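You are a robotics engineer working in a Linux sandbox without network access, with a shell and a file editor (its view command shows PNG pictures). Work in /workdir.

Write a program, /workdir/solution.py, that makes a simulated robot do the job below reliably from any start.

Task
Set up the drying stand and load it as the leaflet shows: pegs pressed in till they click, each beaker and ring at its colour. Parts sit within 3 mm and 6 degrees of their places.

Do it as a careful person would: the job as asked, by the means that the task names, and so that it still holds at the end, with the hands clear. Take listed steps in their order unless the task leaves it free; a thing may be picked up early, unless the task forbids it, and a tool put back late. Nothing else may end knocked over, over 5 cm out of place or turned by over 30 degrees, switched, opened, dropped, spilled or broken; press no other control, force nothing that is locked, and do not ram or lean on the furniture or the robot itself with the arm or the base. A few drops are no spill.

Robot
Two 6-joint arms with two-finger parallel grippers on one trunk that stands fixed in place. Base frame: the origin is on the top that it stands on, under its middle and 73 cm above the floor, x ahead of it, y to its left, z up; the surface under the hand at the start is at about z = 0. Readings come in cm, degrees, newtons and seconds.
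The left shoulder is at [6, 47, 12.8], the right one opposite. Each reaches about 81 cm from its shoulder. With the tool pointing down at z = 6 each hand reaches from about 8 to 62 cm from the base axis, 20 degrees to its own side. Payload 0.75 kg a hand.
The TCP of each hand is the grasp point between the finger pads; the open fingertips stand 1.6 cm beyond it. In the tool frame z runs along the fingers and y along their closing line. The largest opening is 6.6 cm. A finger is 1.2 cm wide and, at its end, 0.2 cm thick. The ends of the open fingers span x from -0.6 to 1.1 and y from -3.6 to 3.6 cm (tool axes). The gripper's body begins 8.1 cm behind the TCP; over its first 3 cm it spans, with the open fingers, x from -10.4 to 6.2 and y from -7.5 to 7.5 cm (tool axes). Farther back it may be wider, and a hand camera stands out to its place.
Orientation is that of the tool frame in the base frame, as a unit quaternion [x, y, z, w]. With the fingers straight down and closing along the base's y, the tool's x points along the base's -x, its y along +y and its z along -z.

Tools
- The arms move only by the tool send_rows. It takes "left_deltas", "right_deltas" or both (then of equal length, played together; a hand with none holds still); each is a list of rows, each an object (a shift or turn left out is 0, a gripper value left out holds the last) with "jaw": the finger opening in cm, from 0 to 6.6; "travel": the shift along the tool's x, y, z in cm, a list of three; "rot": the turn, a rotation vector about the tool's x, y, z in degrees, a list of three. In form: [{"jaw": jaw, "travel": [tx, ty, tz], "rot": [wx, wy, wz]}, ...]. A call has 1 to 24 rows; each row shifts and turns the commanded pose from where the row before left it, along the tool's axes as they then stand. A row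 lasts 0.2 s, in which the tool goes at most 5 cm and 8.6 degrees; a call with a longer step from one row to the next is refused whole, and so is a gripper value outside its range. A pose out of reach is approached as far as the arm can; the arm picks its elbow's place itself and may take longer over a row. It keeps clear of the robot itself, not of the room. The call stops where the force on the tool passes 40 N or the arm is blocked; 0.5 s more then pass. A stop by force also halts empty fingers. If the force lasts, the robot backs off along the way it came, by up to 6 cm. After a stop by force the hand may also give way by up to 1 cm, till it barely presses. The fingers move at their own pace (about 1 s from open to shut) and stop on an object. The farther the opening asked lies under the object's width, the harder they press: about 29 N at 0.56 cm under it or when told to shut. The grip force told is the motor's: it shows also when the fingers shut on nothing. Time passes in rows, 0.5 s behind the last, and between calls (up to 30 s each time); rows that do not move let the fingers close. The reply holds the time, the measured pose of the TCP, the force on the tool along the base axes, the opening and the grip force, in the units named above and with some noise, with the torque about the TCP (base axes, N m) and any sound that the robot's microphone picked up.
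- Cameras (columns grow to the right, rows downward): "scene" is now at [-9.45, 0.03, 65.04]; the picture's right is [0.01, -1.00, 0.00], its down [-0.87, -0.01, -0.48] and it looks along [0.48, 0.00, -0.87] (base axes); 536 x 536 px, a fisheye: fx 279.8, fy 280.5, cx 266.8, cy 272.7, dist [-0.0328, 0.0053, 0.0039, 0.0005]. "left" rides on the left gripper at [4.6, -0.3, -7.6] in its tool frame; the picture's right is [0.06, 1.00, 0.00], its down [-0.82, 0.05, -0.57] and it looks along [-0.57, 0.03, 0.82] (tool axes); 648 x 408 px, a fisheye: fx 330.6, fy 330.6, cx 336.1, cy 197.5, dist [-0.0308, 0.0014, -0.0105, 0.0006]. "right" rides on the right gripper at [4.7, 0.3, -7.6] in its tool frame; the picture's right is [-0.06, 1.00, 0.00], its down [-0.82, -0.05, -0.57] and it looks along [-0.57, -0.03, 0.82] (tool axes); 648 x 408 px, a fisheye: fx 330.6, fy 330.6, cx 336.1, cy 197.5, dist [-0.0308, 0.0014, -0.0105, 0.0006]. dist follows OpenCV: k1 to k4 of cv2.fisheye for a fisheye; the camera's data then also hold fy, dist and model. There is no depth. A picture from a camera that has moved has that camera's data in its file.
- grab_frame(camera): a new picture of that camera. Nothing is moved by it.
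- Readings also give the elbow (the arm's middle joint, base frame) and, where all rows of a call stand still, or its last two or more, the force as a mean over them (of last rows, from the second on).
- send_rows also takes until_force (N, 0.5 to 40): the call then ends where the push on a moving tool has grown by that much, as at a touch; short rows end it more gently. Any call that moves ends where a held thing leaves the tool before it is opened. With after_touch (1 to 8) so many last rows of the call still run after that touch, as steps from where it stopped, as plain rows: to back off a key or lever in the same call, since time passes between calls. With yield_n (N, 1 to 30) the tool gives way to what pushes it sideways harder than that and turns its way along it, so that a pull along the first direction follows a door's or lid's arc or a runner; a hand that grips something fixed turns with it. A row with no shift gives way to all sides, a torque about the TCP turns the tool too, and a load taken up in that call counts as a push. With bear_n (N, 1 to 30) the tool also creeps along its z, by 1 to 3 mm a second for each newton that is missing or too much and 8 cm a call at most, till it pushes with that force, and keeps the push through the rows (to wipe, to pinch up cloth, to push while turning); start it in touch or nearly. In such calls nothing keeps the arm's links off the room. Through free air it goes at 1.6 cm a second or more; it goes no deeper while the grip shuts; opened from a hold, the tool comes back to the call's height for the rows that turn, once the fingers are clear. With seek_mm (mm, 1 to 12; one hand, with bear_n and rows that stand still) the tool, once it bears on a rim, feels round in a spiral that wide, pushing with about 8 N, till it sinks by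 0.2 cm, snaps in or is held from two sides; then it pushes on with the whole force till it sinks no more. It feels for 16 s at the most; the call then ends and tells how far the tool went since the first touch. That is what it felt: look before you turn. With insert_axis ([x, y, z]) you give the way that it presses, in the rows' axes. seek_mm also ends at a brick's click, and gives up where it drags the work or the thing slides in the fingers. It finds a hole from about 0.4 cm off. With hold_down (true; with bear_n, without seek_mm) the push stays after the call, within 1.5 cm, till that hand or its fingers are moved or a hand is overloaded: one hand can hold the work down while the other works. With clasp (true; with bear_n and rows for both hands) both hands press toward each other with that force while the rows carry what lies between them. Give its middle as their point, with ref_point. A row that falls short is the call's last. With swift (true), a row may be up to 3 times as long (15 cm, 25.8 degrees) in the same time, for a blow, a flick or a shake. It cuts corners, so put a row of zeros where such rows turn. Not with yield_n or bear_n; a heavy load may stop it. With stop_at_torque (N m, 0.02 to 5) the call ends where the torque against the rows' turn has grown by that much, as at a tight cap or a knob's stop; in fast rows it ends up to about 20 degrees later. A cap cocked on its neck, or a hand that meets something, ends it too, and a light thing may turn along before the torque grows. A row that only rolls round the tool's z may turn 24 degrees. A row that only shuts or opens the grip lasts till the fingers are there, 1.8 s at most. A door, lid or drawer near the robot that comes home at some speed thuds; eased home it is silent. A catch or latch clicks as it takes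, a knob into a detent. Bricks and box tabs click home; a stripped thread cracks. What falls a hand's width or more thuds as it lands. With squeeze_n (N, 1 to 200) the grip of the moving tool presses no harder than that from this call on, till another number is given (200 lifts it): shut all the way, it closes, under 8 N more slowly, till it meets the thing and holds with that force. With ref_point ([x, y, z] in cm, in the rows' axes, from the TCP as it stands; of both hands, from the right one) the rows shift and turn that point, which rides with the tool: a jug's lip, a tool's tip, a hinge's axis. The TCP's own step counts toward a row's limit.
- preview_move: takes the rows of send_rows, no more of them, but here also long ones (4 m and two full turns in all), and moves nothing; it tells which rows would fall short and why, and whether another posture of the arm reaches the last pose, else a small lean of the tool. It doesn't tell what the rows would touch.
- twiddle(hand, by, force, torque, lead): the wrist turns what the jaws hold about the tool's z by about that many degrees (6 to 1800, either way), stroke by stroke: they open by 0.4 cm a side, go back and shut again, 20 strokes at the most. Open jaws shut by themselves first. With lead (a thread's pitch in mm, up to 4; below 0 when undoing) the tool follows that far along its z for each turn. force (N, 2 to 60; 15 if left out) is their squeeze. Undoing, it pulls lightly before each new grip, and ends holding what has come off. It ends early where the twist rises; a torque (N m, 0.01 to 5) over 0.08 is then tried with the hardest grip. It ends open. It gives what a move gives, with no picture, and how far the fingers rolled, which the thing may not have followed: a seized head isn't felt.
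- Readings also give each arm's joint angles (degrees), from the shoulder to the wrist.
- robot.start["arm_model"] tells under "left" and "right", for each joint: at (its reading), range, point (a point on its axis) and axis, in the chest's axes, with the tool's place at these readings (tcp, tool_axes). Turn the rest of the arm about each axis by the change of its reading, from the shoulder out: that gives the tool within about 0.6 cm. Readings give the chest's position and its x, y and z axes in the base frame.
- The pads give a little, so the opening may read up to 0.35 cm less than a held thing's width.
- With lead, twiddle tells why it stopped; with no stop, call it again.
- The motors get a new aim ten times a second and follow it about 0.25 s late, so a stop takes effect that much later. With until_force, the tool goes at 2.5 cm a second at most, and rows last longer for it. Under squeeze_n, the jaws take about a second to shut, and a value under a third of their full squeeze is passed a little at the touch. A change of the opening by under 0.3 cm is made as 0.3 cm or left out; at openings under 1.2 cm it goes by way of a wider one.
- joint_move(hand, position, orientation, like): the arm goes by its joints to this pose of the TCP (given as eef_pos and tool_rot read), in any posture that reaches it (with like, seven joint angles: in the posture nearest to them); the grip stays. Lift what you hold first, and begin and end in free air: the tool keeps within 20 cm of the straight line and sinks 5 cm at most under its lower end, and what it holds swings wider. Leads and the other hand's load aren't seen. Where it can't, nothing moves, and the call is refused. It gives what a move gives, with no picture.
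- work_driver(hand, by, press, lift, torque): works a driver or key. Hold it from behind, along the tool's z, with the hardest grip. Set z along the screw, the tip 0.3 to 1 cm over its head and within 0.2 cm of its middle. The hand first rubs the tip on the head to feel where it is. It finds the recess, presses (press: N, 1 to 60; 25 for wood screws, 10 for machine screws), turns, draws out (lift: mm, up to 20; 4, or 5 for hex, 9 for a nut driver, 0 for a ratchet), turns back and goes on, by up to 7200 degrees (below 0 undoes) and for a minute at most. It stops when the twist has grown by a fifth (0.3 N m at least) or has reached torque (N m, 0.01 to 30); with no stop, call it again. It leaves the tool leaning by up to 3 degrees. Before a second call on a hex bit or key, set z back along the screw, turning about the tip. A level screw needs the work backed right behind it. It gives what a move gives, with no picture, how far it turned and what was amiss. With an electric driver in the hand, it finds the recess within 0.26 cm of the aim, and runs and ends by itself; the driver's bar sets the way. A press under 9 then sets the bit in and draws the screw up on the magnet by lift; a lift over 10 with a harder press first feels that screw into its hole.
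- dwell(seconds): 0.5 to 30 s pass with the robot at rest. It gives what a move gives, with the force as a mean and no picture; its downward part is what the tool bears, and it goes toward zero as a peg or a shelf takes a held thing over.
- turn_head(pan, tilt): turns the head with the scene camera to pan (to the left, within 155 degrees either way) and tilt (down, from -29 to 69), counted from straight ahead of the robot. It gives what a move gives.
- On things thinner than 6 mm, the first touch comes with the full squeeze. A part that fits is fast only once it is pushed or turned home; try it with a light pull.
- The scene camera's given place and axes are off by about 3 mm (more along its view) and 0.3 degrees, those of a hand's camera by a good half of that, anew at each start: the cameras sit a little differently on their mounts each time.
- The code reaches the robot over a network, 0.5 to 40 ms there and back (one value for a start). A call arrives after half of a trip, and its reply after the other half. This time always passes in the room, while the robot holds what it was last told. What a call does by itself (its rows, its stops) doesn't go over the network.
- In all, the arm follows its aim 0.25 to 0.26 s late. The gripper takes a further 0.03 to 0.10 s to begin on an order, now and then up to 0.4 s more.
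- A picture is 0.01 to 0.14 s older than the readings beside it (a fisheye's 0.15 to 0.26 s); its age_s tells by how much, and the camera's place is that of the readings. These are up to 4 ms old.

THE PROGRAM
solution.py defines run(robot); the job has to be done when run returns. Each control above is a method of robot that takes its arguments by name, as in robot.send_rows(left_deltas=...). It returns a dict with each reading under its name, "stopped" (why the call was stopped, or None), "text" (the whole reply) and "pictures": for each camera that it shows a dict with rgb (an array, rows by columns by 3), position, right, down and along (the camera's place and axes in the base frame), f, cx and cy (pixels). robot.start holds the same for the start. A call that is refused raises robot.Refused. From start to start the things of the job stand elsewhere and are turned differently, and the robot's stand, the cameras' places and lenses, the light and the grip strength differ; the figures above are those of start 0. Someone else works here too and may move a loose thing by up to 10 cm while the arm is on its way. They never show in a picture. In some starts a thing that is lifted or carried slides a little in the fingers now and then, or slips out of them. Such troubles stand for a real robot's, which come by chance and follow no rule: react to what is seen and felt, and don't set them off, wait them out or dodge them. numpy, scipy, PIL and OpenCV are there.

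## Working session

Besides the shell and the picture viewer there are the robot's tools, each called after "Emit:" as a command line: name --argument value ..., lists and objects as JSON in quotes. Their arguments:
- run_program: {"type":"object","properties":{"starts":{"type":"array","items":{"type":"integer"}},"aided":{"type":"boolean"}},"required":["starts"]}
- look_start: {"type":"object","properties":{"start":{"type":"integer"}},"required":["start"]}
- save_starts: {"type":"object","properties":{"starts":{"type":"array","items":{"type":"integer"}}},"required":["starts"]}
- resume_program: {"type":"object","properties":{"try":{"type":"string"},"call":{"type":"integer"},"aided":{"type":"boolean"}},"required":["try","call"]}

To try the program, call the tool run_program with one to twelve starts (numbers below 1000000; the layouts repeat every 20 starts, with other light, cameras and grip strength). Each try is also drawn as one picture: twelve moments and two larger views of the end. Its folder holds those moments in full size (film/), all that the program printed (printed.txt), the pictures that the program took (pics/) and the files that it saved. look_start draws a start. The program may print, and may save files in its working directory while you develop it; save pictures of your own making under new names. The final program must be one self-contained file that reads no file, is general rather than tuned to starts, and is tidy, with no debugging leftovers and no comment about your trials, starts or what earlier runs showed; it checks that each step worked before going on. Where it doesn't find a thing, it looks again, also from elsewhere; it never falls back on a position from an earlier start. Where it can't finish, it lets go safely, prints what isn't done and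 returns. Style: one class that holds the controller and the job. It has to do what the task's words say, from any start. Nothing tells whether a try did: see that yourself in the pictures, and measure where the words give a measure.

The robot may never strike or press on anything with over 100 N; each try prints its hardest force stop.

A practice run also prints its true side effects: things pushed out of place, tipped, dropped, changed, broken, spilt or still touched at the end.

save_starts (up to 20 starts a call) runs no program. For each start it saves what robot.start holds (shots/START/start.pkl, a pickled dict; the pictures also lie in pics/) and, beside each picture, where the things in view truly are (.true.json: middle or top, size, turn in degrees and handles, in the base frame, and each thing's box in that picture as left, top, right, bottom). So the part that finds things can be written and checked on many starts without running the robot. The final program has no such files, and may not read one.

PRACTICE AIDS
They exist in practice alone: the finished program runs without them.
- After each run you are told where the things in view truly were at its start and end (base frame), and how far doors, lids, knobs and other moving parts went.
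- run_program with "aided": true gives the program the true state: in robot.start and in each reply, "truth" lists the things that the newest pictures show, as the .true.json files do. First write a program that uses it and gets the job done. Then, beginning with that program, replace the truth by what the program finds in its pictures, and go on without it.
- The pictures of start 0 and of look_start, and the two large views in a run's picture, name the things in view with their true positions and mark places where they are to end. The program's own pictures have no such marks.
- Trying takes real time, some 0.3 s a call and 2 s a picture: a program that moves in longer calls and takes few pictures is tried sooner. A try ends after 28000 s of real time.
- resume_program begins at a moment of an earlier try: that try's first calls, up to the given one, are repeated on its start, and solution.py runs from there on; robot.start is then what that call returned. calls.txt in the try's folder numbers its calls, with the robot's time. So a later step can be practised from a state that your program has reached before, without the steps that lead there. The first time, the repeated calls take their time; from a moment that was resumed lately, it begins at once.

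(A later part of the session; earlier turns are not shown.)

```bash
cd /workdir && grep -A6 "^\[231 right" runs/020_start63/dbg.txt | cut -c1-170; grep -B50 -m1 "Setback: stopped" runs/020_start63/dbg.txt | head -30 | cut -c1-170; echo; grep -h "PLACED.*peg" runs/018_*/dbg.txt runs/020_*/dbg.txt | awk '{print $NF}' | sort -n | awk '{a[NR]=$1} END{print NR, a[int(NR/2)], a[int(NR*.9)], a[NR-3], a[NR-2], a[NR-1], a[NR]}'; cat score.py
```

```text
[231 right]
   sight stand 0.93 290 [-0.9  -0.2   0.32 -0.18 -0.03 -0.13]
   sight short peg 0.99 77 [0.06 0.58 0.24 0.35 0.21 0.  ]
   PLACED short peg True True [0.06 0.58 0.24] lean 0.2
   (state 231 )
PICK short peg right 10 1.3
[233 right]
   sight short peg 1.00 43 [-0.06 -0.18  0.85  0.26  0.31 -0.  ]
   (state 182 )
PICK short peg right 10 1.0
[184 right]
   sight short peg 1.00 76 [ 0.34  0.7   0.63  0.13  0.26 -0.  ]
   glide [ 0.18 -0.81  4.07] [0.5, -0.1, 3.5]
   creep 5.9 [ 0.35 -0.05  0.  ] [0.5, -0.1, 3.5] 0.0
   creep 3.8 [0.74 0.13 0.05] [1.2, 0.4, 4.8] 4.9
   creep 1.2 [ 1.34 -0.05  0.04] [0.7, 1.4, 4.4] 3.9
   creep -0.5 [1.84 0.55 0.16] [-2.6, -1.3, 2.4] 0.0
   gripped 1.05 28.0
   (state 189 )
   glide [ 1.42 -0.48  0.71] [2.3, 3.7, -5.7]
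[191 right]
   hold short peg 1.00 55 [-0.74 -1.04  0.08  0.53  0.69 -0.  ] 1.05
[193 right]
   hold short peg 0.96 55 [-0.25  0.09 -0.45 -0.41  0.06 -0.  ] 1.05
   sight stand 0.89 209 [-0.15 -0.34 -0.79  0.1  -0.05  0.07]
   glide [-2.08  2.4   4.58] [2.2, 8.0, 3.1]
   creep 1.9 [-1.96  2.8   0.  ] [2.2, 8.0, 3.1] 0.0
   creep 1.6 [-2.08  1.74  0.  ] [-5.8, -16.9, -2.0] 0.0
   creep 0.4 [-0.97  1.29  0.  ] [-5.5, -18.1, -2.1] 0.0
[197 right]
   hold short peg 1.00 58 [ 0.22 -0.22 -0.31 -0.23 -0.23  0.  ] 1.05
   sight stand 0.93 212 [ 1.07 -0.23 -0.12  0.05  0.02  0.02]
   creep 10.8 [-1.72  2.09  0.  ] [-5.5, -18.1, -2.1] 0.0
   creep 9.2 [-0.24 -0.45  0.  ] [-4.9, -19.3, -0.9] 0.0
   creep 9.3 [-0.65 -1.88  0.  ] [0.2, 0.3, 4.8] 2.0
   creep 4.3 [0.24 0.04 0.  ] [3.3, 7.7, 3.6] 2.0
   creep 3.9 [-0.22 -0.77  0.  ] [4.5, 11.1, 9.2] 2.0

87 0.3 1.2 1.9 2.0 2.1 2.9
"""score.py RUN... [-v]: true end state against the true stand, its frame refined on the pegs (aided runs)"""
from dv import *
def places(name):
    if 'peg' in name: return [(c+' '+name,complex(x,S.LONG_ROW if 'long' in name else S.SHORT_ROW)) for c,x in S.COLUMNS.items()]
    if 'brush' in name: return [(name,complex(*S.CUP))]
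    return [(name,complex(S.COLUMNS[name.split()[0]],S.SHORT_ROW if 'ring' in name else S.LONG_ROW))]
def history(run):
    """(call, key, offset in mm, truth) whenever seen"""
    stand=None; pegs={}; frames=[]; rows=[]
    for n,name,kw,d in loadlog(run):
        if not d.get('pictures'): continue
        tr=d.get('truth') or []
        for t in tr:
            if 'base' in t['name'] and (stand is None or t['centre']!=stand['centre'] or t['yaw']!=stand['yaw']): stand=t; pegs={}; frames.append((stand,pegs))
        if stand is None: continue
        for t in tr:
            if not any(w in t['name'] for w in ('peg','beaker','brush')) or 'tray' in t['name']: continue
            z=complex(*t['centre'][:2]); loc=(z-complex(*stand['centre'][:2]))*np.exp(-1j*np.radians(stand['yaw']))
            for key,p in places(t['name']):
                if 'peg' in key:
                    if abs(loc-p)>1: continue
                    if t['foot_top_z'][0]<1.01: pegs[key]=(p,z)
                rows.append((n,key,p,z,t,len(frames)-1))
    fit=[]
    for st,pg in frames:
        A=np.array([0]+[a for a,b in pg.values()]); B=np.array([complex(*st['centre'][:2])]+[b for a,b in pg.values()])
        r=np.sum((B-B.mean())*np.conj(A-A.mean()))+40*np.exp(1j*np.radians(st['yaw'])); fit.append((r/abs(r),A.mean(),B.mean()))
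    return [(n,key,((z-fit[i][2])/fit[i][0]+fit[i][1]-p)*10,t) for n,key,p,z,t,i in rows]
if __name__=='__main__':
    for r in [a for a in sys.argv[1:] if a!='-v']:
        for run in sorted(glob.glob('runs/'+r+'*')):
            F={key:(m,t) for n,key,m,t in history(run)}; foot=lambda k:.9 if 'peg' in k else 2.0
            bad=[(k,'%.1f %.1f'%(m.real,m.imag),t['foot_top_z'],t['tilt']) for k,(m,t) in F.items() if abs(m)>2 or abs(t['foot_top_z'][0]-foot(k))>.11 or t['tilt']>2]
            print(run[5:],len(F),'beakers',np.array([abs(m) for k,(m,t) in F.items() if k.endswith('beaker')]).round(1),'rings',np.array([abs(m) for k,(m,t) in F.items() if k.endswith('ring')]).round(1),bad)
```

```bash
cd /workdir && ls runs | wc -l; grep -h "^Setback: stopped" runs/*/dbg.txt | sed 's/row [0-9]*//; s/at [0-9]* N//' | cut -c1-110 | sort | uniq -c; python3 - <<'E'
import re,glob,numpy as np
for f in sorted(glob.glob('/workdir/runs/*/dbg.txt')):
    out=[];n=0
    for l in open(f):
        if l.startswith('PICK'): n+=1
        m=re.match(r'\s+hold (.*?) (\d\.\d\d) (\d+) \[(.*?)\]',l)
        if m and float(m[2])>.75:
            v=np.array(m[4].split(),float)
            if np.linalg.norm(v[:3])>3 or np.linalg.norm(v[3:5])>4: out.append(f'{m[1]} {v[:5].round(0).astype(int)}')
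    if n>5: print(f.split('/')[-2],n,'; '.join(out)[:230])
E
```

```text
44
      6 Setback: stopped in  (left hand): the force on the tool passed its limit  (the readings are from after the sto
      9 Setback: stopped in  (right hand): the force on the tool passed its limit  (the readings are from after the st
013_start22 23 
013_start26 18 
013_start30 21 pink beaker [ 0 -1 -6  0  0]
013_start36 17 yellow ring [5 4 1 1 0]
014_start41 13 pink ring [ 1  0 -3 -1 -2]; brush [-4  1  1  0  1]
014_start44 15 
014_start45 14 
014_start47 13 brush [-3  0  1  0  0]
014_start48 14 
014_start49 15 
014_start51 13 short peg [ 0 -1 -3  0  1]; brush [-4  0  2  0 -1]
014_start53 15 pink beaker [ 0  1 -3  1  0]; brush [1 3 1 0 0]; brush [ -4 -11 -11 -16   5]; brush [ 0 -5  2  0  0]; brush [  0  -2 -15  -1   0]
018_start32 13 brush [ 11  -1 -14   0 -16]
018_start34 13 
018_start35 15 brush [-3 -2  0  0  0]; brush [ -7  -6 -12  -8   9]
018_start37 13 
018_start38 13 
018_start39 14 
018_start40 13 
018_start50 14 
020_start60 24 brush [ 6  2  1  1 -1]; brush [ 1 -5  0 -4 -1]; brush [  4 -21  18 -24  -4]; brush [  4 -21  18 -19  -3]
020_start62 10 
020_start63 9 
020_start64 17 
020_start65 6 
020_start66 13 
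020_start67 16 yellow beaker [ 1  0 -3  1 -1]
```

```bash
cd /workdir && grep -A75 -m1 "DROPPED long" runs/020_start66/dbg.txt | grep -v "^   creep" | cut -c1-150; cat t29.py | head -30
```

```text
Setback: DROPPED long peg at [ 39.36 -21.84   5.54]
   (state 139 )
   (state 139 )
[140 right]
   hold long peg 0.43 40 [ 1.24 -3.3  -1.89  8.28  5.39 -0.01] 1.06
[142 right]
   hold long peg 0.32 31 [  5.71 -19.01  20.8  -31.85 -13.93  -1.11] 1.06
   sight stand 0.85 176 [ 0.   -0.39  0.21 -0.1   0.02  0.09]
   glide [-9.7  -2.12 -9.94] [8.0, 6.6, 16.3]
   glide [-5.4  -2.42 -8.84] [8.2, 7.1, 19.0]
[169 right]
   hold long peg 0.63 78 [11.76 -4.9  -5.13  0.   -6.01  0.07] 1.29
   sight stand 0.93 189 [-1.39 -0.36 -1.29 -0.11  0.08 -0.29]
   before read [-21.77  22.78  -5.04] lean [-1.67  5.21] e [ 0.88  0.35  0.07 -0.14 -0.1   0.7 ] [6.9, 2.2, 19.6]
   press [33.67 -8.43  0.    3.34  4.35 -0.06] z -5.2 [6.9, 2.2, 19.6]
   press [ 35.95 -10.98   0.     1.06   1.16  -1.21] z -7.5 [6.1, 12.8, 19.0]
   press [26.78 -3.97  0.    1.29 -0.65 -0.7 ] z -15.5 [1.3, 6.8, 15.5]
   press [26.58 -4.    0.    1.09 -0.86 -0.88] z -15.6 [-3.2, 6.3, 19.7]
   press [24.7  -5.92  0.    0.37 -0.98 -0.94] z -16.5 [-7.1, 7.0, 22.2]
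   press [19.99 -6.52  0.   -0.19 -0.83 -0.53] z -18.5 [-7.4, 12.0, 23.6]
   press [-11.23   6.61   0.     0.42  -0.05   1.3 ] z -25.0 [-1.6, 12.0, 21.7]
   press [-11.6    5.79   0.     0.27   0.24   1.19] z -25.6 [-5.5, 2.1, 20.4]
   press [-10.35   4.37   0.     0.09   0.43   0.65] z -25.6 [0.8, 12.0, 26.0]
   press [-8.88  3.78  0.    0.12  0.55  0.19] z -25.4 [-0.9, 4.0, 27.0]
   press [-5.18  1.89  0.    0.07  0.55 -0.26] z -25.5 [0.3, 5.5, 30.2]
   press [-5.32  3.46  0.    0.56  0.23 -0.22] z -29.4 [1.6, 8.6, 29.3]
[183] stopped in row 3 (right hand): the force on the tool passed its limit at 40 N (the readings are from after the stop); the commanded pose is now 
Setback: stopped in row 3 (right hand): the force on the tool passed its limit at 40 N (the readings are from after the stop); the commanded pose is n
[187 left]
   sight stand 0.91 268 [ 1.27  1.01  1.06  0.32 -0.05  0.26]
   sight long peg 0.10 6 [-7.32  0.69 -0.17 -0.05 -0.11  0.  ]
   search long peg 0.54 19 (array([31.41,  5.62,  3.75]), np.float64(98.45949534757978))
[189 left]
   sight stand 0.94 256 [ 0.06 -0.58 -0.31  0.02 -0.05  0.14]
   sight long peg 0.14 9 [-10.29   4.5   -1.38  -0.44  -0.33   0.  ]
   search long peg 0.54 30 (array([30.74,  6.53,  3.58]), np.float64(83.9681433857589))
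[191 left]
   sight stand 0.90 272 [ 0.53  0.19 -0.21  0.33 -0.19  0.06]
   sight long peg 0.05 4 [ 1.37 -7.66 -0.3  -0.01  0.08  0.  ]
   search long peg 0.58 19 (array([40.59,  6.63,  3.67]), np.float64(100.69722056427133))
[193 left]
   sight stand 0.92 283 [-0.65 -0.1   0.68 -0.03  0.09 -0.23]
   sight long peg 0.11 7 [-4.46  2.61 -0.22  0.1  -0.13 -0.  ]
   search long peg 1.00 44 (array([19.6 , -3.24,  1.99]), np.float64(87.1941695353429))
   (state 193 )
   routes [inf] inf
[195] None ['heard: thud']
[196 right]
from dv import *
run=glob.glob('runs/'+sys.argv[1]+'*')[0]; last={}
for n,name,kw,d in loadlog(run):
    if name!='grab_frame' and 'left_eef_pos' in d: pos=(d['left_eef_pos'],d['right_eef_pos'],d['time'])
    for t in d.get('truth') or []:
        if sys.argv[2] in t['name']:
            m=np.array(t['centre'])
            if t['name'] not in last or np.linalg.norm(m-last[t['name']][0])>0.3: print(n,t['name'],m,pos,'last seen',last.get(t['name'],(0,0))[1])
            last[t['name']]=(m,n)
```

```bash
cd /workdir && grep -A140 -m1 "^\[195\]" runs/020_start66/dbg.txt | grep -v "^   creep\|sight stand\|state" | cut -c1-150 | sed 's/(the readings.*//' | head -110
```

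```text
[195] None ['heard: thud']
[196 right]
   sight long peg 0.39 12 [ -4.13  -0.52 -18.76   3.48 -10.82  -0.17]
   search long peg 0.39 16 (array([30.98, -4.97,  3.68]), np.float64(108.63105113381194))
[198 right]
   sight long peg 0.36 14 [ -2.92  -0.31 -14.21   0.34  -7.68   0.02]
   search long peg 0.44 15 (array([31.11,  4.86,  4.05]), np.float64(98.62416620872189))
[200 right]
   sight long peg 0.27 11 [  4.09   0.59  -7.89  -3.54 -18.79  -0.62]
   search long peg 0.38 14 (array([31.8 , 10.91,  2.03]), np.float64(101.95819710969627))
[202 right]
   sight long peg 0.28 13 [ 0.47 -0.43  0.42 -0.08  0.91 -0.  ]
   search long peg 0.73 33 (array([18.84, -3.05,  3.7 ]), np.float64(108.72890709493022))
Setback: no hand can take the long peg as it lies
   routes [inf] inf
[204 right]
   sight long peg 0.23 9 [ 3.32  3.18 11.26  1.65  3.51 -0.02]
   search long peg 0.27 15 (array([32.22, -4.47,  1.98]), np.float64(1.3193574862437376))
[206 right]
   sight long peg 0.24 8 [ -1.42  -0.01  -2.18   2.86 -17.04  -0.23]
   search long peg 0.38 18 (array([26.34,  8.66,  1.94]), np.float64(103.1770286885198))
[208 right]
   sight long peg 0.24 9 [-5.81 -0.35  2.11  0.59 17.86  0.01]
   search long peg 0.27 14 (array([4.74, 3.43, 0.05]), np.float64(0.33395071818342775))
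[210 right]
   sight long peg 0.93 38 [-0.33 -2.34  1.34  1.9   2.55  0.02]
Setback: no hand can take the long peg as it lies
   routes [inf] inf
[212 right]
   sight long peg 0.20 7 [-2.89  0.02  3.97  1.02  7.79 -0.03]
   search long peg 0.25 13 (array([32.25, -4.5 ,  1.98]), np.float64(1.2782521494840877))
[214 right]
   sight long peg 0.28 11 [  0.43  -0.26   2.05   1.3  -17.95  -0.04]
   search long peg 0.96 23 (array([32.04,  5.4 ,  2.25]), np.float64(0.30405308556307586))
Setback: no hand can take the long peg as it lies
PICK long peg left 0 0.7
[217 left]
   sight long peg 0.98 86 [ 1.27  1.65 -0.91  0.44  0.06 -0.  ]
   glide [-1.85 -0.58  3.67] [1.5, -1.4, 4.4]
   gripped 1.06 32.5
   glide [ 8.14 -2.21 20.83] [-1.1, -1.2, -17.6]
   glide [ 5.64 -0.9  18.9 ] [9.1, -18.5, -24.2]
Setback: something is in the way of the left hand
   glide [-0.18  1.23  5.11] [12.0, -22.0, -25.1]
[228 left]
   hold long peg 0.77 44 [ 0.39  0.55 -0.1   3.49 -0.76 -0.  ] 1.06
[229] stopped in row 2 (left hand): the force on the tool passed its limit at 40 N 
Setback: stopped in row 2 (left hand): the force on the tool passed its limit at 40 N 
   glide [ 3.87 -2.23  7.69] [-4.2, 6.3, -15.4]
   glide [ 1.46 -1.09  4.83] [-1.5, 2.1, -16.8]
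[233 left]
   hold long peg 0.91 42 [ 0.25 -0.3  -0.06 -1.07 -2.25 -0.  ] 1.06
[234] stopped in row 3 (left hand): the force on the tool passed its limit at 40 N 
Setback: stopped in row 3 (left hand): the force on the tool passed its limit at 40 N 
   glide [ 3.47 -1.92  6.85] [-0.6, -0.4, -12.3]
   glide [0.07 0.11 3.18] [2.9, -6.4, -12.6]
[238 left]
   hold long peg 0.90 47 [-0.08  0.5  -0.14 -0.25 -0.04  0.  ] 1.06
[239] stopped in row 3 (left hand): the force on the tool passed its limit at 40 N 
Setback: stopped in row 3 (left hand): the force on the tool passed its limit at 40 N 
   glide [ 3.37 -1.71  4.53] [-10.0, 14.1, -14.2]
[242 left]
   hold long peg 0.90 46 [ 0.56 -0.09  0.68  0.48  0.21 -0.  ] 1.06
[243] stopped in row 4 (left hand): the force on the tool passed its limit at 40 N 
Setback: stopped in row 4 (left hand): the force on the tool passed its limit at 40 N 
   glide [ 4.19 -2.02  7.18] [-6.6, 8.8, -13.0]
   glide [ 1.68 -0.58  2.95] [-7.1, 9.4, -15.3]
[247 left]
   hold long peg 0.92 48 [-0.   -0.39  0.47 -0.16  0.05 -0.  ] 1.06
[248] stopped in row 3 (left hand): the force on the tool passed its limit at 40 N 
Setback: stopped in row 3 (left hand): the force on the tool passed its limit at 40 N 
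[249] None ['heard: pop']
   glide [ 0.59 -0.8   1.88] [-2.6, 2.7, -3.7]
[251 left]
   hold long peg 0.84 46 [-0.17  0.37 -0.08 -1.7  -0.3   0.01] 1.06
[253 left]
   hold long peg 0.94 79 [-0.5  -0.53 -1.5  -1.54  1.67  0.  ] 1.06
   search stand 0.56 198 (array([28.85,  1.41, -0.01]), np.float64(0.05735025899005509))
[255 left]
Setback: the stand could not be made out
[257 left]
   hold long peg 0.99 85 [ 0.01 -0.04 -0.09  1.19  1.06  0.  ] 1.06
[259 left]
   hold long peg 0.94 83 [ 0.34  0.19 -0.3  -0.11  0.28 -0.  ] 1.06
   glide [-0.68 -0.23  0.53] [0.4, -1.0, 3.9]
[264 left]
   hold long peg 0.98 85 [-0.34  0.11 -0.11  0.32 -0.18 -0.  ] 1.06
   before read [-0.05 -0.56  6.42] lean [-0.09 -0.24] e [ 0.16  0.88  0.47  0.2  -0.4   0.1 ] [1.4, -1.2, 8.9]
   press [-0.36  0.6   0.   -0.24 -0.09 -0.  ] z 6.4 [1.4, -1.2, 8.9]
   press [-0.43  0.61  0.    0.05  0.04 -0.01] z 4.9 [3.4, -6.0, 14.3]
   press [-0.43  0.61  0.    0.1   0.06 -0.01] z 4.8 [3.9, -7.1, 15.8]
   press [-0.42  0.42  0.    0.28  0.14 -0.01] z 4.4 [4.3, -8.1, 18.1]
   press [-0.34 -0.19  0.    0.15  0.09  0.18] z 4.4 [0.1, 0.5, 16.8]
   press [ 0.06 -1.31  0.   -0.23 -0.07  0.07] z 3.4 [-1.4, 6.2, 19.2]
```

```bash
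cd /workdir && for s in 60 61 62 63 65 66; do echo == $s; grep -A40 "DROPPED" runs/020_start$s/dbg.txt | tail -42 | grep -v "^   creep\|sight stand\|state\|tray\|glide" | grep -m14 "" | cut -c1-130; done; ls runs/020_start61/pics | tail -3
```

```text
== 60
--
Setback: DROPPED brush at [ 26.4  -27.32  12.07]
[606 right]
   sight pink beaker 0.98 48 [-1.03 -1.99 -1.49  0.71  0.3   0.  ]
   sight brush 0.00 0 [-7.69  6.63  0.5  -0.13  0.14  0.  ]
   search brush 0.96 23 (array([ 19.75, -33.22,   1.3 ]), np.float64(85.87728189229544))
   routes [inf] inf
[608 right]
   sight brush 0.86 38 [ 0.16 -0.01 -7.19  0.47 -0.03  0.  ]
Setback: no hand can take the brush as it lies
   routes [inf] inf
[610 right]
   sight brush 0.90 37 [-0.29  0.03  0.88  0.47  0.1   0.  ]
Setback: no hand can take the brush as it lies
== 61
Setback: DROPPED long peg at [ 38.39 -21.27   8.52]
[143 right]
   sight short peg 0.88 37 [-0.25 -0.16  0.5   0.02  0.07  0.  ]
   sight long peg 0.25 19 [ 0.74 -2.77 -0.11 -0.34  0.37 -0.  ]
   search long peg 1.00 28 (array([ 35.6 , -22.45,   3.94]), np.float64(102.3790203708002))
   routes [inf] inf
[145 right]
   sight short peg 1.00 44 [ 0.2  -0.2   0.66  0.07 -0.04 -0.  ]
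   sight short peg 1.00 27 [-0.36 -0.15  0.31  0.02 -0.06  0.  ]
   sight long peg 1.00 44 [ 0.16  0.42  0.2  -1.77 -0.17 -0.  ]
Setback: no hand can take the long peg as it lies
   routes [inf] inf
[147 right]
   sight short peg 1.00 46 [ 0.22  0.08  0.45 -0.1   0.19 -0.  ]
== 62
--
Setback: DROPPED pink beaker at [37.17  1.21 11.01]
[388 left]
   sight pink beaker 0.03 3 [ 3.22 -1.08  0.11  0.02 -0.02 -0.  ]
   search pink beaker 0.76 35 (array([43.05,  0.88,  2.6 ]), np.float64(95.18104389137974))
   routes [inf] inf
[390 left]
   sight pink beaker 0.69 53 [ 6.26  4.09 -1.89  1.62 -4.48  0.05]
Setback: no hand can take the pink beaker as it lies
   routes [inf] inf
[392 left]
   sight pink beaker 0.71 53 [ 2.1   3.2  -1.12  1.82 -1.38  0.  ]
Setback: no hand can take the pink beaker as it lies
   routes [inf] inf
== 63
--
Setback: DROPPED pink beaker at [39.91 16.37 10.44]
[357 left]
   sight blue beaker 0.91 29 [-0.12  0.34 -0.28  0.18  0.21 -0.  ]
   sight pink beaker 0.16 15 [27.37 -1.1   1.04 -0.37  0.17 -0.  ]
   search pink beaker 1.00 57 (array([50.25, 15.2 ,  2.59]), np.float64(95.51004429407459))
   routes [inf] inf
[359 left]
   sight pink beaker 1.00 76 [-0.81  0.44 -0.11  0.25 -0.49  0.  ]
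Setback: no hand can take the pink beaker as it lies
   routes [inf] inf
[361 left]
   sight pink beaker 1.00 76 [-0.5   0.29  0.01 -0.01  0.04  0.  ]
Setback: no hand can take the pink beaker as it lies
== 65
Setback: DROPPED long peg at [ 32.27 -10.53   5.33]
[98 right]
   sight long peg 0.12 9 [-2.02 -1.12 -0.06  0.02 -0.01 -0.  ]
   search long peg 0.83 40 (array([44.29, -7.06,  3.78]), np.float64(97.94059411126143))
   routes [inf] inf
[100 right]
   sight long peg 0.46 19 [-1.76 -1.19  6.34 14.46  9.    0.  ]
   search long peg 0.34 21 (array([ 55.65, -19.66,   0.06]), np.float64(0.9014116645769026))
[102 right]
   sight long peg 0.37 20 [ 1.45 -0.73  2.29  0.45 -4.97  0.  ]
   search long peg 0.36 18 (array([55.92, -6.84,  0.07]), np.float64(0.6869079778137231))
[104 right]
   sight long peg 0.16 7 [-0.26  0.01  0.94  2.08  3.37 -0.03]
   search long peg 0.42 21 (array([56.21, -9.26,  2.11]), np.float64(104.98282249021561))
== 66
--
Setback: DROPPED yellow ring at [31.84 16.62 11.76]
[569 left]
   sight blue beaker 1.00 42 [-0.52  0.61 -0.31 -0.06 -0.06  0.  ]
   sight yellow ring 0.23 24 [-13.    -3.24   1.43   0.27  -0.23   0.  ]
   search yellow ring 0.67 35 (array([31.46, 13.42, -0.13]), np.float64(0.06624033826220774))
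   routes [inf] inf
[571 left]
   sight blue beaker 0.96 66 [ 0.2   0.33 -0.65  0.06 -0.37 -0.  ]
   sight yellow ring 0.75 45 [ 0.72  1.37 -1.32 -0.27 -0.41 -0.  ]
Setback: no hand can take the yellow ring as it lies
   routes [inf] inf
[573 left]
   sight blue beaker 0.98 61 [ 0.21  0.21 -0.96 -0.04 -0.16 -0.  ]
202_right.png
204_right.json
204_right.png
```

```bash
cd /workdir && python3 - <<'E'
import cv2,numpy as np,glob,os
ims=[]
for s in (60,61,62,63,65,66):
    fs=sorted(glob.glob(f'runs/020_start{s}/pics/*.png'))
    print(s,len(fs),[os.path.basename(f) for f in fs[-4:]])
    im=cv2.imread(fs[-2]); cv2.putText(im,str(s),(10,30),0,1,(0,255,255),2); ims.append(im)
cv2.imwrite('v/a.png',np.vstack([np.hstack(ims[:3]),np.hstack(ims[3:])]))
E
sed -n 1,25p an.py
```

```text
60 130 ['811_left.png', '822_left.png', '824_left.png', '829_left.png']
61 49 ['197_right.png', '199_right.png', '202_right.png', '204_right.png']
62 81 ['450_left.png', '453_left.png', '455_left.png', '457_left.png']
63 78 ['420_left.png', '423_left.png', '425_left.png', '427_left.png']
65 55 ['177_right.png', '180_right.png', '182_right.png', '185_right.png']
66 124 ['639_left.png', '641_left.png', '643_left.png', '645_left.png']
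import pickle, json, glob, os, numpy as np, cv2
from scipy.spatial.transform import Rotation as Rot
np.set_printoptions(precision=2, suppress=True, linewidth=170)
def loadlog(run):
    out=[]
    with open(f'{run}/log.pkl','rb') as f:
        while True:
            try: out.append(pickle.load(f))
            except EOFError: break
    return out
def frames(run):
    """(cam, picture dict, last readings, file) for each grab"""
    log=loadlog(run); files=sorted(glob.glob(f'{run}/pics/*.png'), key=lambda f:int(os.path.basename(f).split('_')[0])); files=[f for f in files if not os.path.basename(f).startswith('000')]
    out=[]; last=log[0][3]; k=0
    for n,name,kw,d in log[1:]:
        if name=='grab_frame':
            cam=kw['camera']; p=dict(d['pictures'][cam])
            while not files[k].endswith(cam+'.png'): k+=1
            p['rgb']=cv2.imread(files[k])[:,:,::-1].copy(); out.append((cam,p,last,files[k],d.get('truth'))); k+=1
        elif 'left_eef_pos' in d: last=d
    return out
def camR(p):
    R=np.array([p['right'],p['down'],p['along']],float).T
    u,_,v=np.linalg.svd(R); return u@v
def proj(p,Pc):
```

View /workdir/v/a.png

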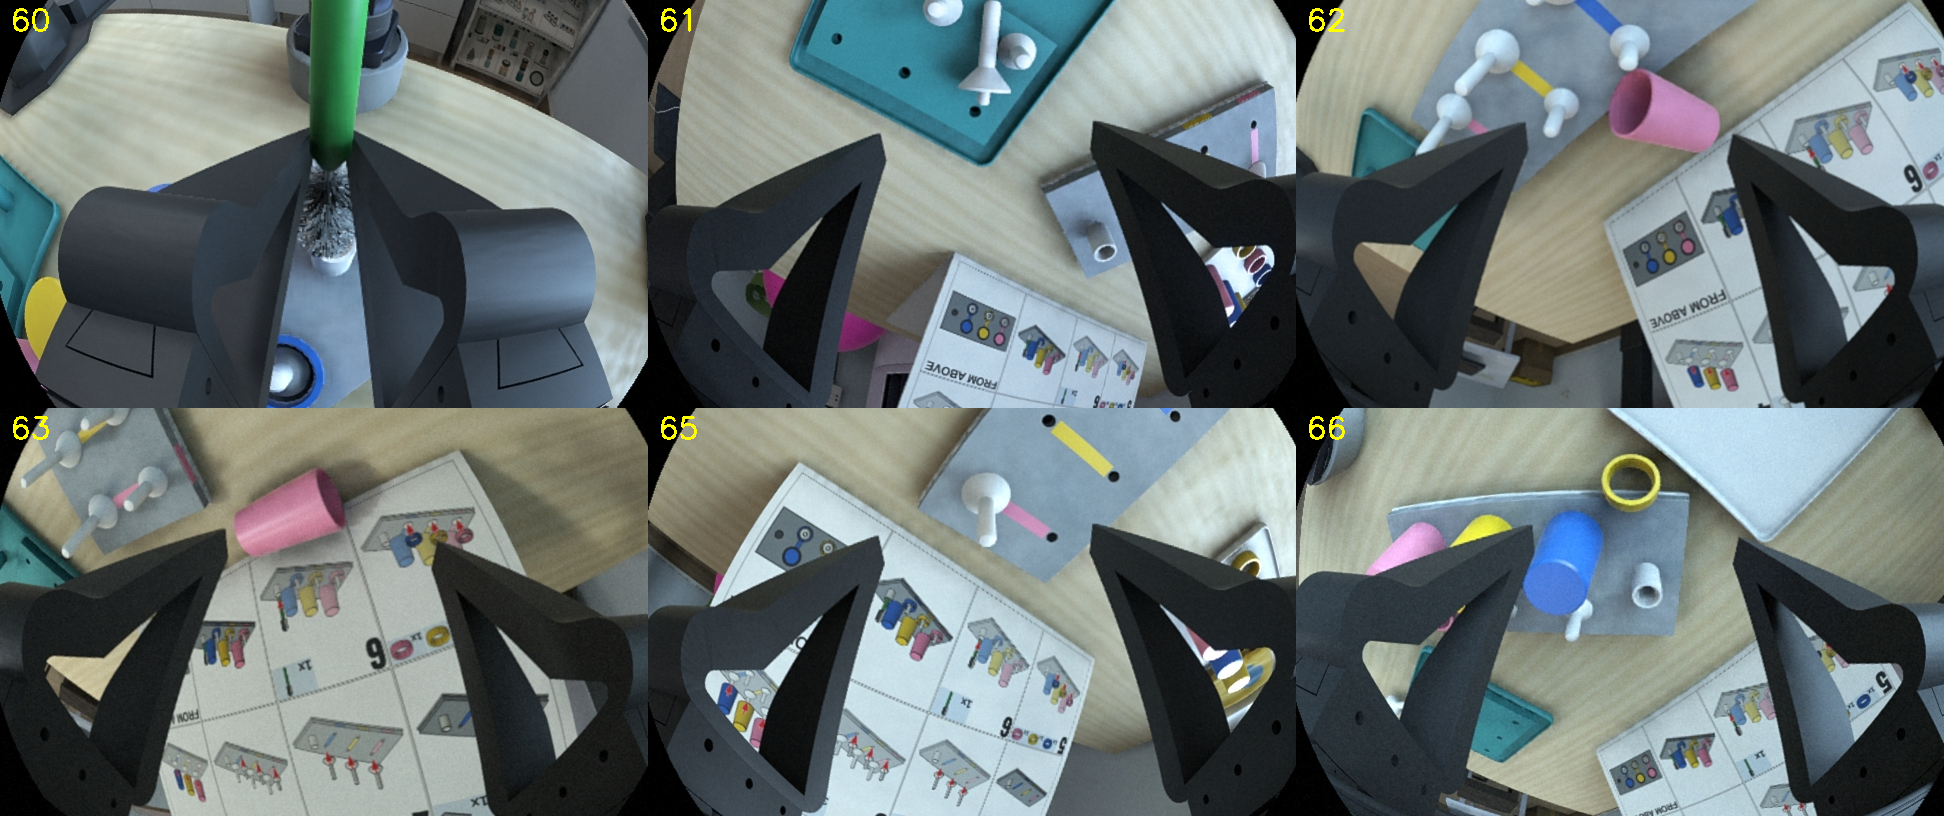

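```bash
cd /workdir && cat refit.py; echo -----; cat showfit.py; echo ----; sed -n 312,326p src/a_head.py; python3 - <<'E'
import re,glob,numpy as np
v=[]
for f in sorted(glob.glob('/workdir/runs/02*/dbg.txt')+glob.glob('/workdir/runs/018*/dbg.txt')):
    for l in open(f):
        m=re.match(r'\s+hold (.*?) (\d\.\d\d) (\d+) ',l)
        if m and (float(m[2])<.62 or int(m[3])<20): print(f.split('/')[-2],m[1],m[2],m[3],end='; ')
        if m: v.append(float(m[2]))
print(len(v))
E
```

```text
"""refit.py RUN pattern [calls]: repeats the logged fits with the present code"""
from showfit import *
run=glob.glob('runs/'+sys.argv[1]+'*')[0]; job=newjob(run); calls=list(map(int,sys.argv[3:])); ims=[]
for e in readfits(run):
    thing=(job.supports+job.parts)[e['index']]
    if sys.argv[2] in thing.name and e['view']['camera']!='scene' and (not calls or e['call'] in calls) and e['fit']['pose'] is not None:
        v,thing=restore(run,job,e); v.image=v.image.astype(np.float32); T0=thing.pose
        f=job.measure(v,thing,e['spread']); held=any(thing is a.load for a in job.arms.values())
        print(e['call'],thing.name,'held' if held else 'rest','%.2f/%d -> %.2f/%d'%(e['fit']['share'],e['fit']['count'],f.share,f.count),S.twist(np.linalg.inv(T0)@f.pose)*[10,10,10,57,57,57], (np.linalg.inv(v.tool)@f.pose)[:3,3] if held else '')
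        if calls:
            it=overlay(job,v,thing,f.pose); uv=np.vstack([S.outline(v,S.carry(f.pose,p))[1] for _,p in thing.pieces]); ims.append(draw(v,it,float(os.environ.get('SC',1.5)),(*np.maximum(uv.min(0)-25,0),*(uv.max(0)+25))))
if ims: sheet(ims,int(os.environ.get('COLS',6)))
-----
"""showfit.py RUN [calls...] : overlays of the logged fits"""
from dv import *
def readfits(run):
    out=[]
    with open(f'{run}/fits.pkl','rb') as f:
        while True:
            try: out.append(pickle.load(f))
            except EOFError: return out
import functools
@functools.cache
def picmap(run):
    files=sorted([f for f in glob.glob(f'{run}/pics/*.png') if not os.path.basename(f).startswith('000')],key=lambda f:int(os.path.basename(f).split('_')[0]))
    return dict(zip([n for n,name,kw,d in loadlog(run) if name=='grab_frame'],files))
def picfile(run,c): return picmap(run)[c]
def newjob(run):
    st=loadlog(run)[0][3]; return S.DryingStand(types.SimpleNamespace(start=st))
def restore(run,job,e):
    v=types.SimpleNamespace(**e['view']); f=picfile(run,e['call'])
    v.image=cv2.imread(f)[:,:,::-1]*e['gains'].astype(np.float32); v.maps={}; v.blind=np.unpackbits(e['blind'])[:v.image[...,0].size].reshape(v.image.shape[:2])>0
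    things=job.supports+job.parts
    for i,T in e['state'].items(): things[i].pose=T
    for h,l in e['loads'].items(): job.arms[h].load=things[l[0]] if l else None
    return v,things[e['index']]
def overlay(job,v,thing,T):
    back,hid=job.layers(v,thing); v.image=v.image.astype(np.float32); p,uv,n,o,s=S.match_outline(v,thing,T,back,hid,2)
    if len(p)<2: return []
    g=(abs(o)<1.5)&(s>.15)
    return [(uv[g],(0,255,0)),(uv[~g],(0,0,255))]
if __name__=='__main__':
    run=glob.glob('runs/'+sys.argv[1]+'*')[0]; calls=list(map(int,sys.argv[2:])); job=newjob(run); F=readfits(run); ims=[]
    for c in calls:
        items=[]; txt=[]
        for e in F:
            if e['call']==c:
                v,thing=restore(run,job,e)
                if e['fit']['pose'] is not None: items+=overlay(job,v,thing,e['fit']['pose'])
                txt.append('%s %.2f/%d'%(thing.name,e['fit']['share'],e['fit']['count']))
        if not txt:
            im=cv2.resize(cv2.imread(picfile(run,c)),None,fx=1.5,fy=1.5)
        else: im=draw(v,items,float(os.environ.get('SC',1.5)))
        cv2.putText(im,str(c)+' '+', '.join(txt)[:100],(5,im.shape[0]-8),0,.55,(0,255,255),2); ims.append(im)
    sheet(ims,int(os.environ.get('COLS',2)))
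----

def make_part(kind, tone):
    profile = np.array(PROFILES[kind])
    pieces, probe_sets = [], []
    for (r0, z0), (r1, z1) in zip(profile, profile[1:]):
        if z1 == z0:
            continue
        plain = z1 <= 0 or (kind == 'brush' and z1 > 8)
        pieces.append(('plain' if plain else tone, np.vstack([circle(r0, z0), circle(r1, z1)])))
        for t in [] if plain else np.linspace(0, 1, int((z1 - z0) / 1.3) + 3)[1:-1]:
            r, z = r0 + t * (r1 - r0), z0 + t * (z1 - z0)
            probe_sets += [probes(tone, circle(max(r - 0.3, 0.1), z, count=int(2 + 4 * r))),
                           probes(tone, circle(r + 0.6, z, count=12), -1, circle(1, 0, count=12))]
    radius, top = profile[-1]
    if kind == 'ring':
018_start32 long peg 0.48 39; 018_start32 long peg 0.52 46; 018_start32 long peg 0.56 51; 018_start32 long peg 0.43 35; 018_start32 long peg 0.59 47; 018_start32 long peg 0.44 35; 018_start34 short peg 0.61 40; 018_start34 short peg 0.55 37; 018_start34 short peg 0.60 41; 018_start34 short peg 0.50 28; 018_start34 short peg 0.52 31; 018_start35 long peg 0.47 38; 018_start35 long peg 0.56 48; 018_start35 short peg 0.55 36; 018_start35 short peg 0.58 38; 018_start35 short peg 0.54 36; 018_start35 short peg 0.53 33; 018_start35 short peg 0.52 32; 018_start35 short peg 0.60 36; 018_start35 short peg 0.56 33; 018_start35 short peg 0.61 35; 018_start50 short peg 0.55 37; 018_start50 pink beaker 0.59 51; 020_start60 short peg 0.61 36; 020_start60 short peg 1.00 19; 020_start60 brush 0.47 9; 020_start60 brush 1.00 11; 020_start60 brush 1.00 15; 020_start60 brush 0.82 9; 020_start66 long peg 0.43 40; 020_start66 long peg 0.32 31; 608
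```

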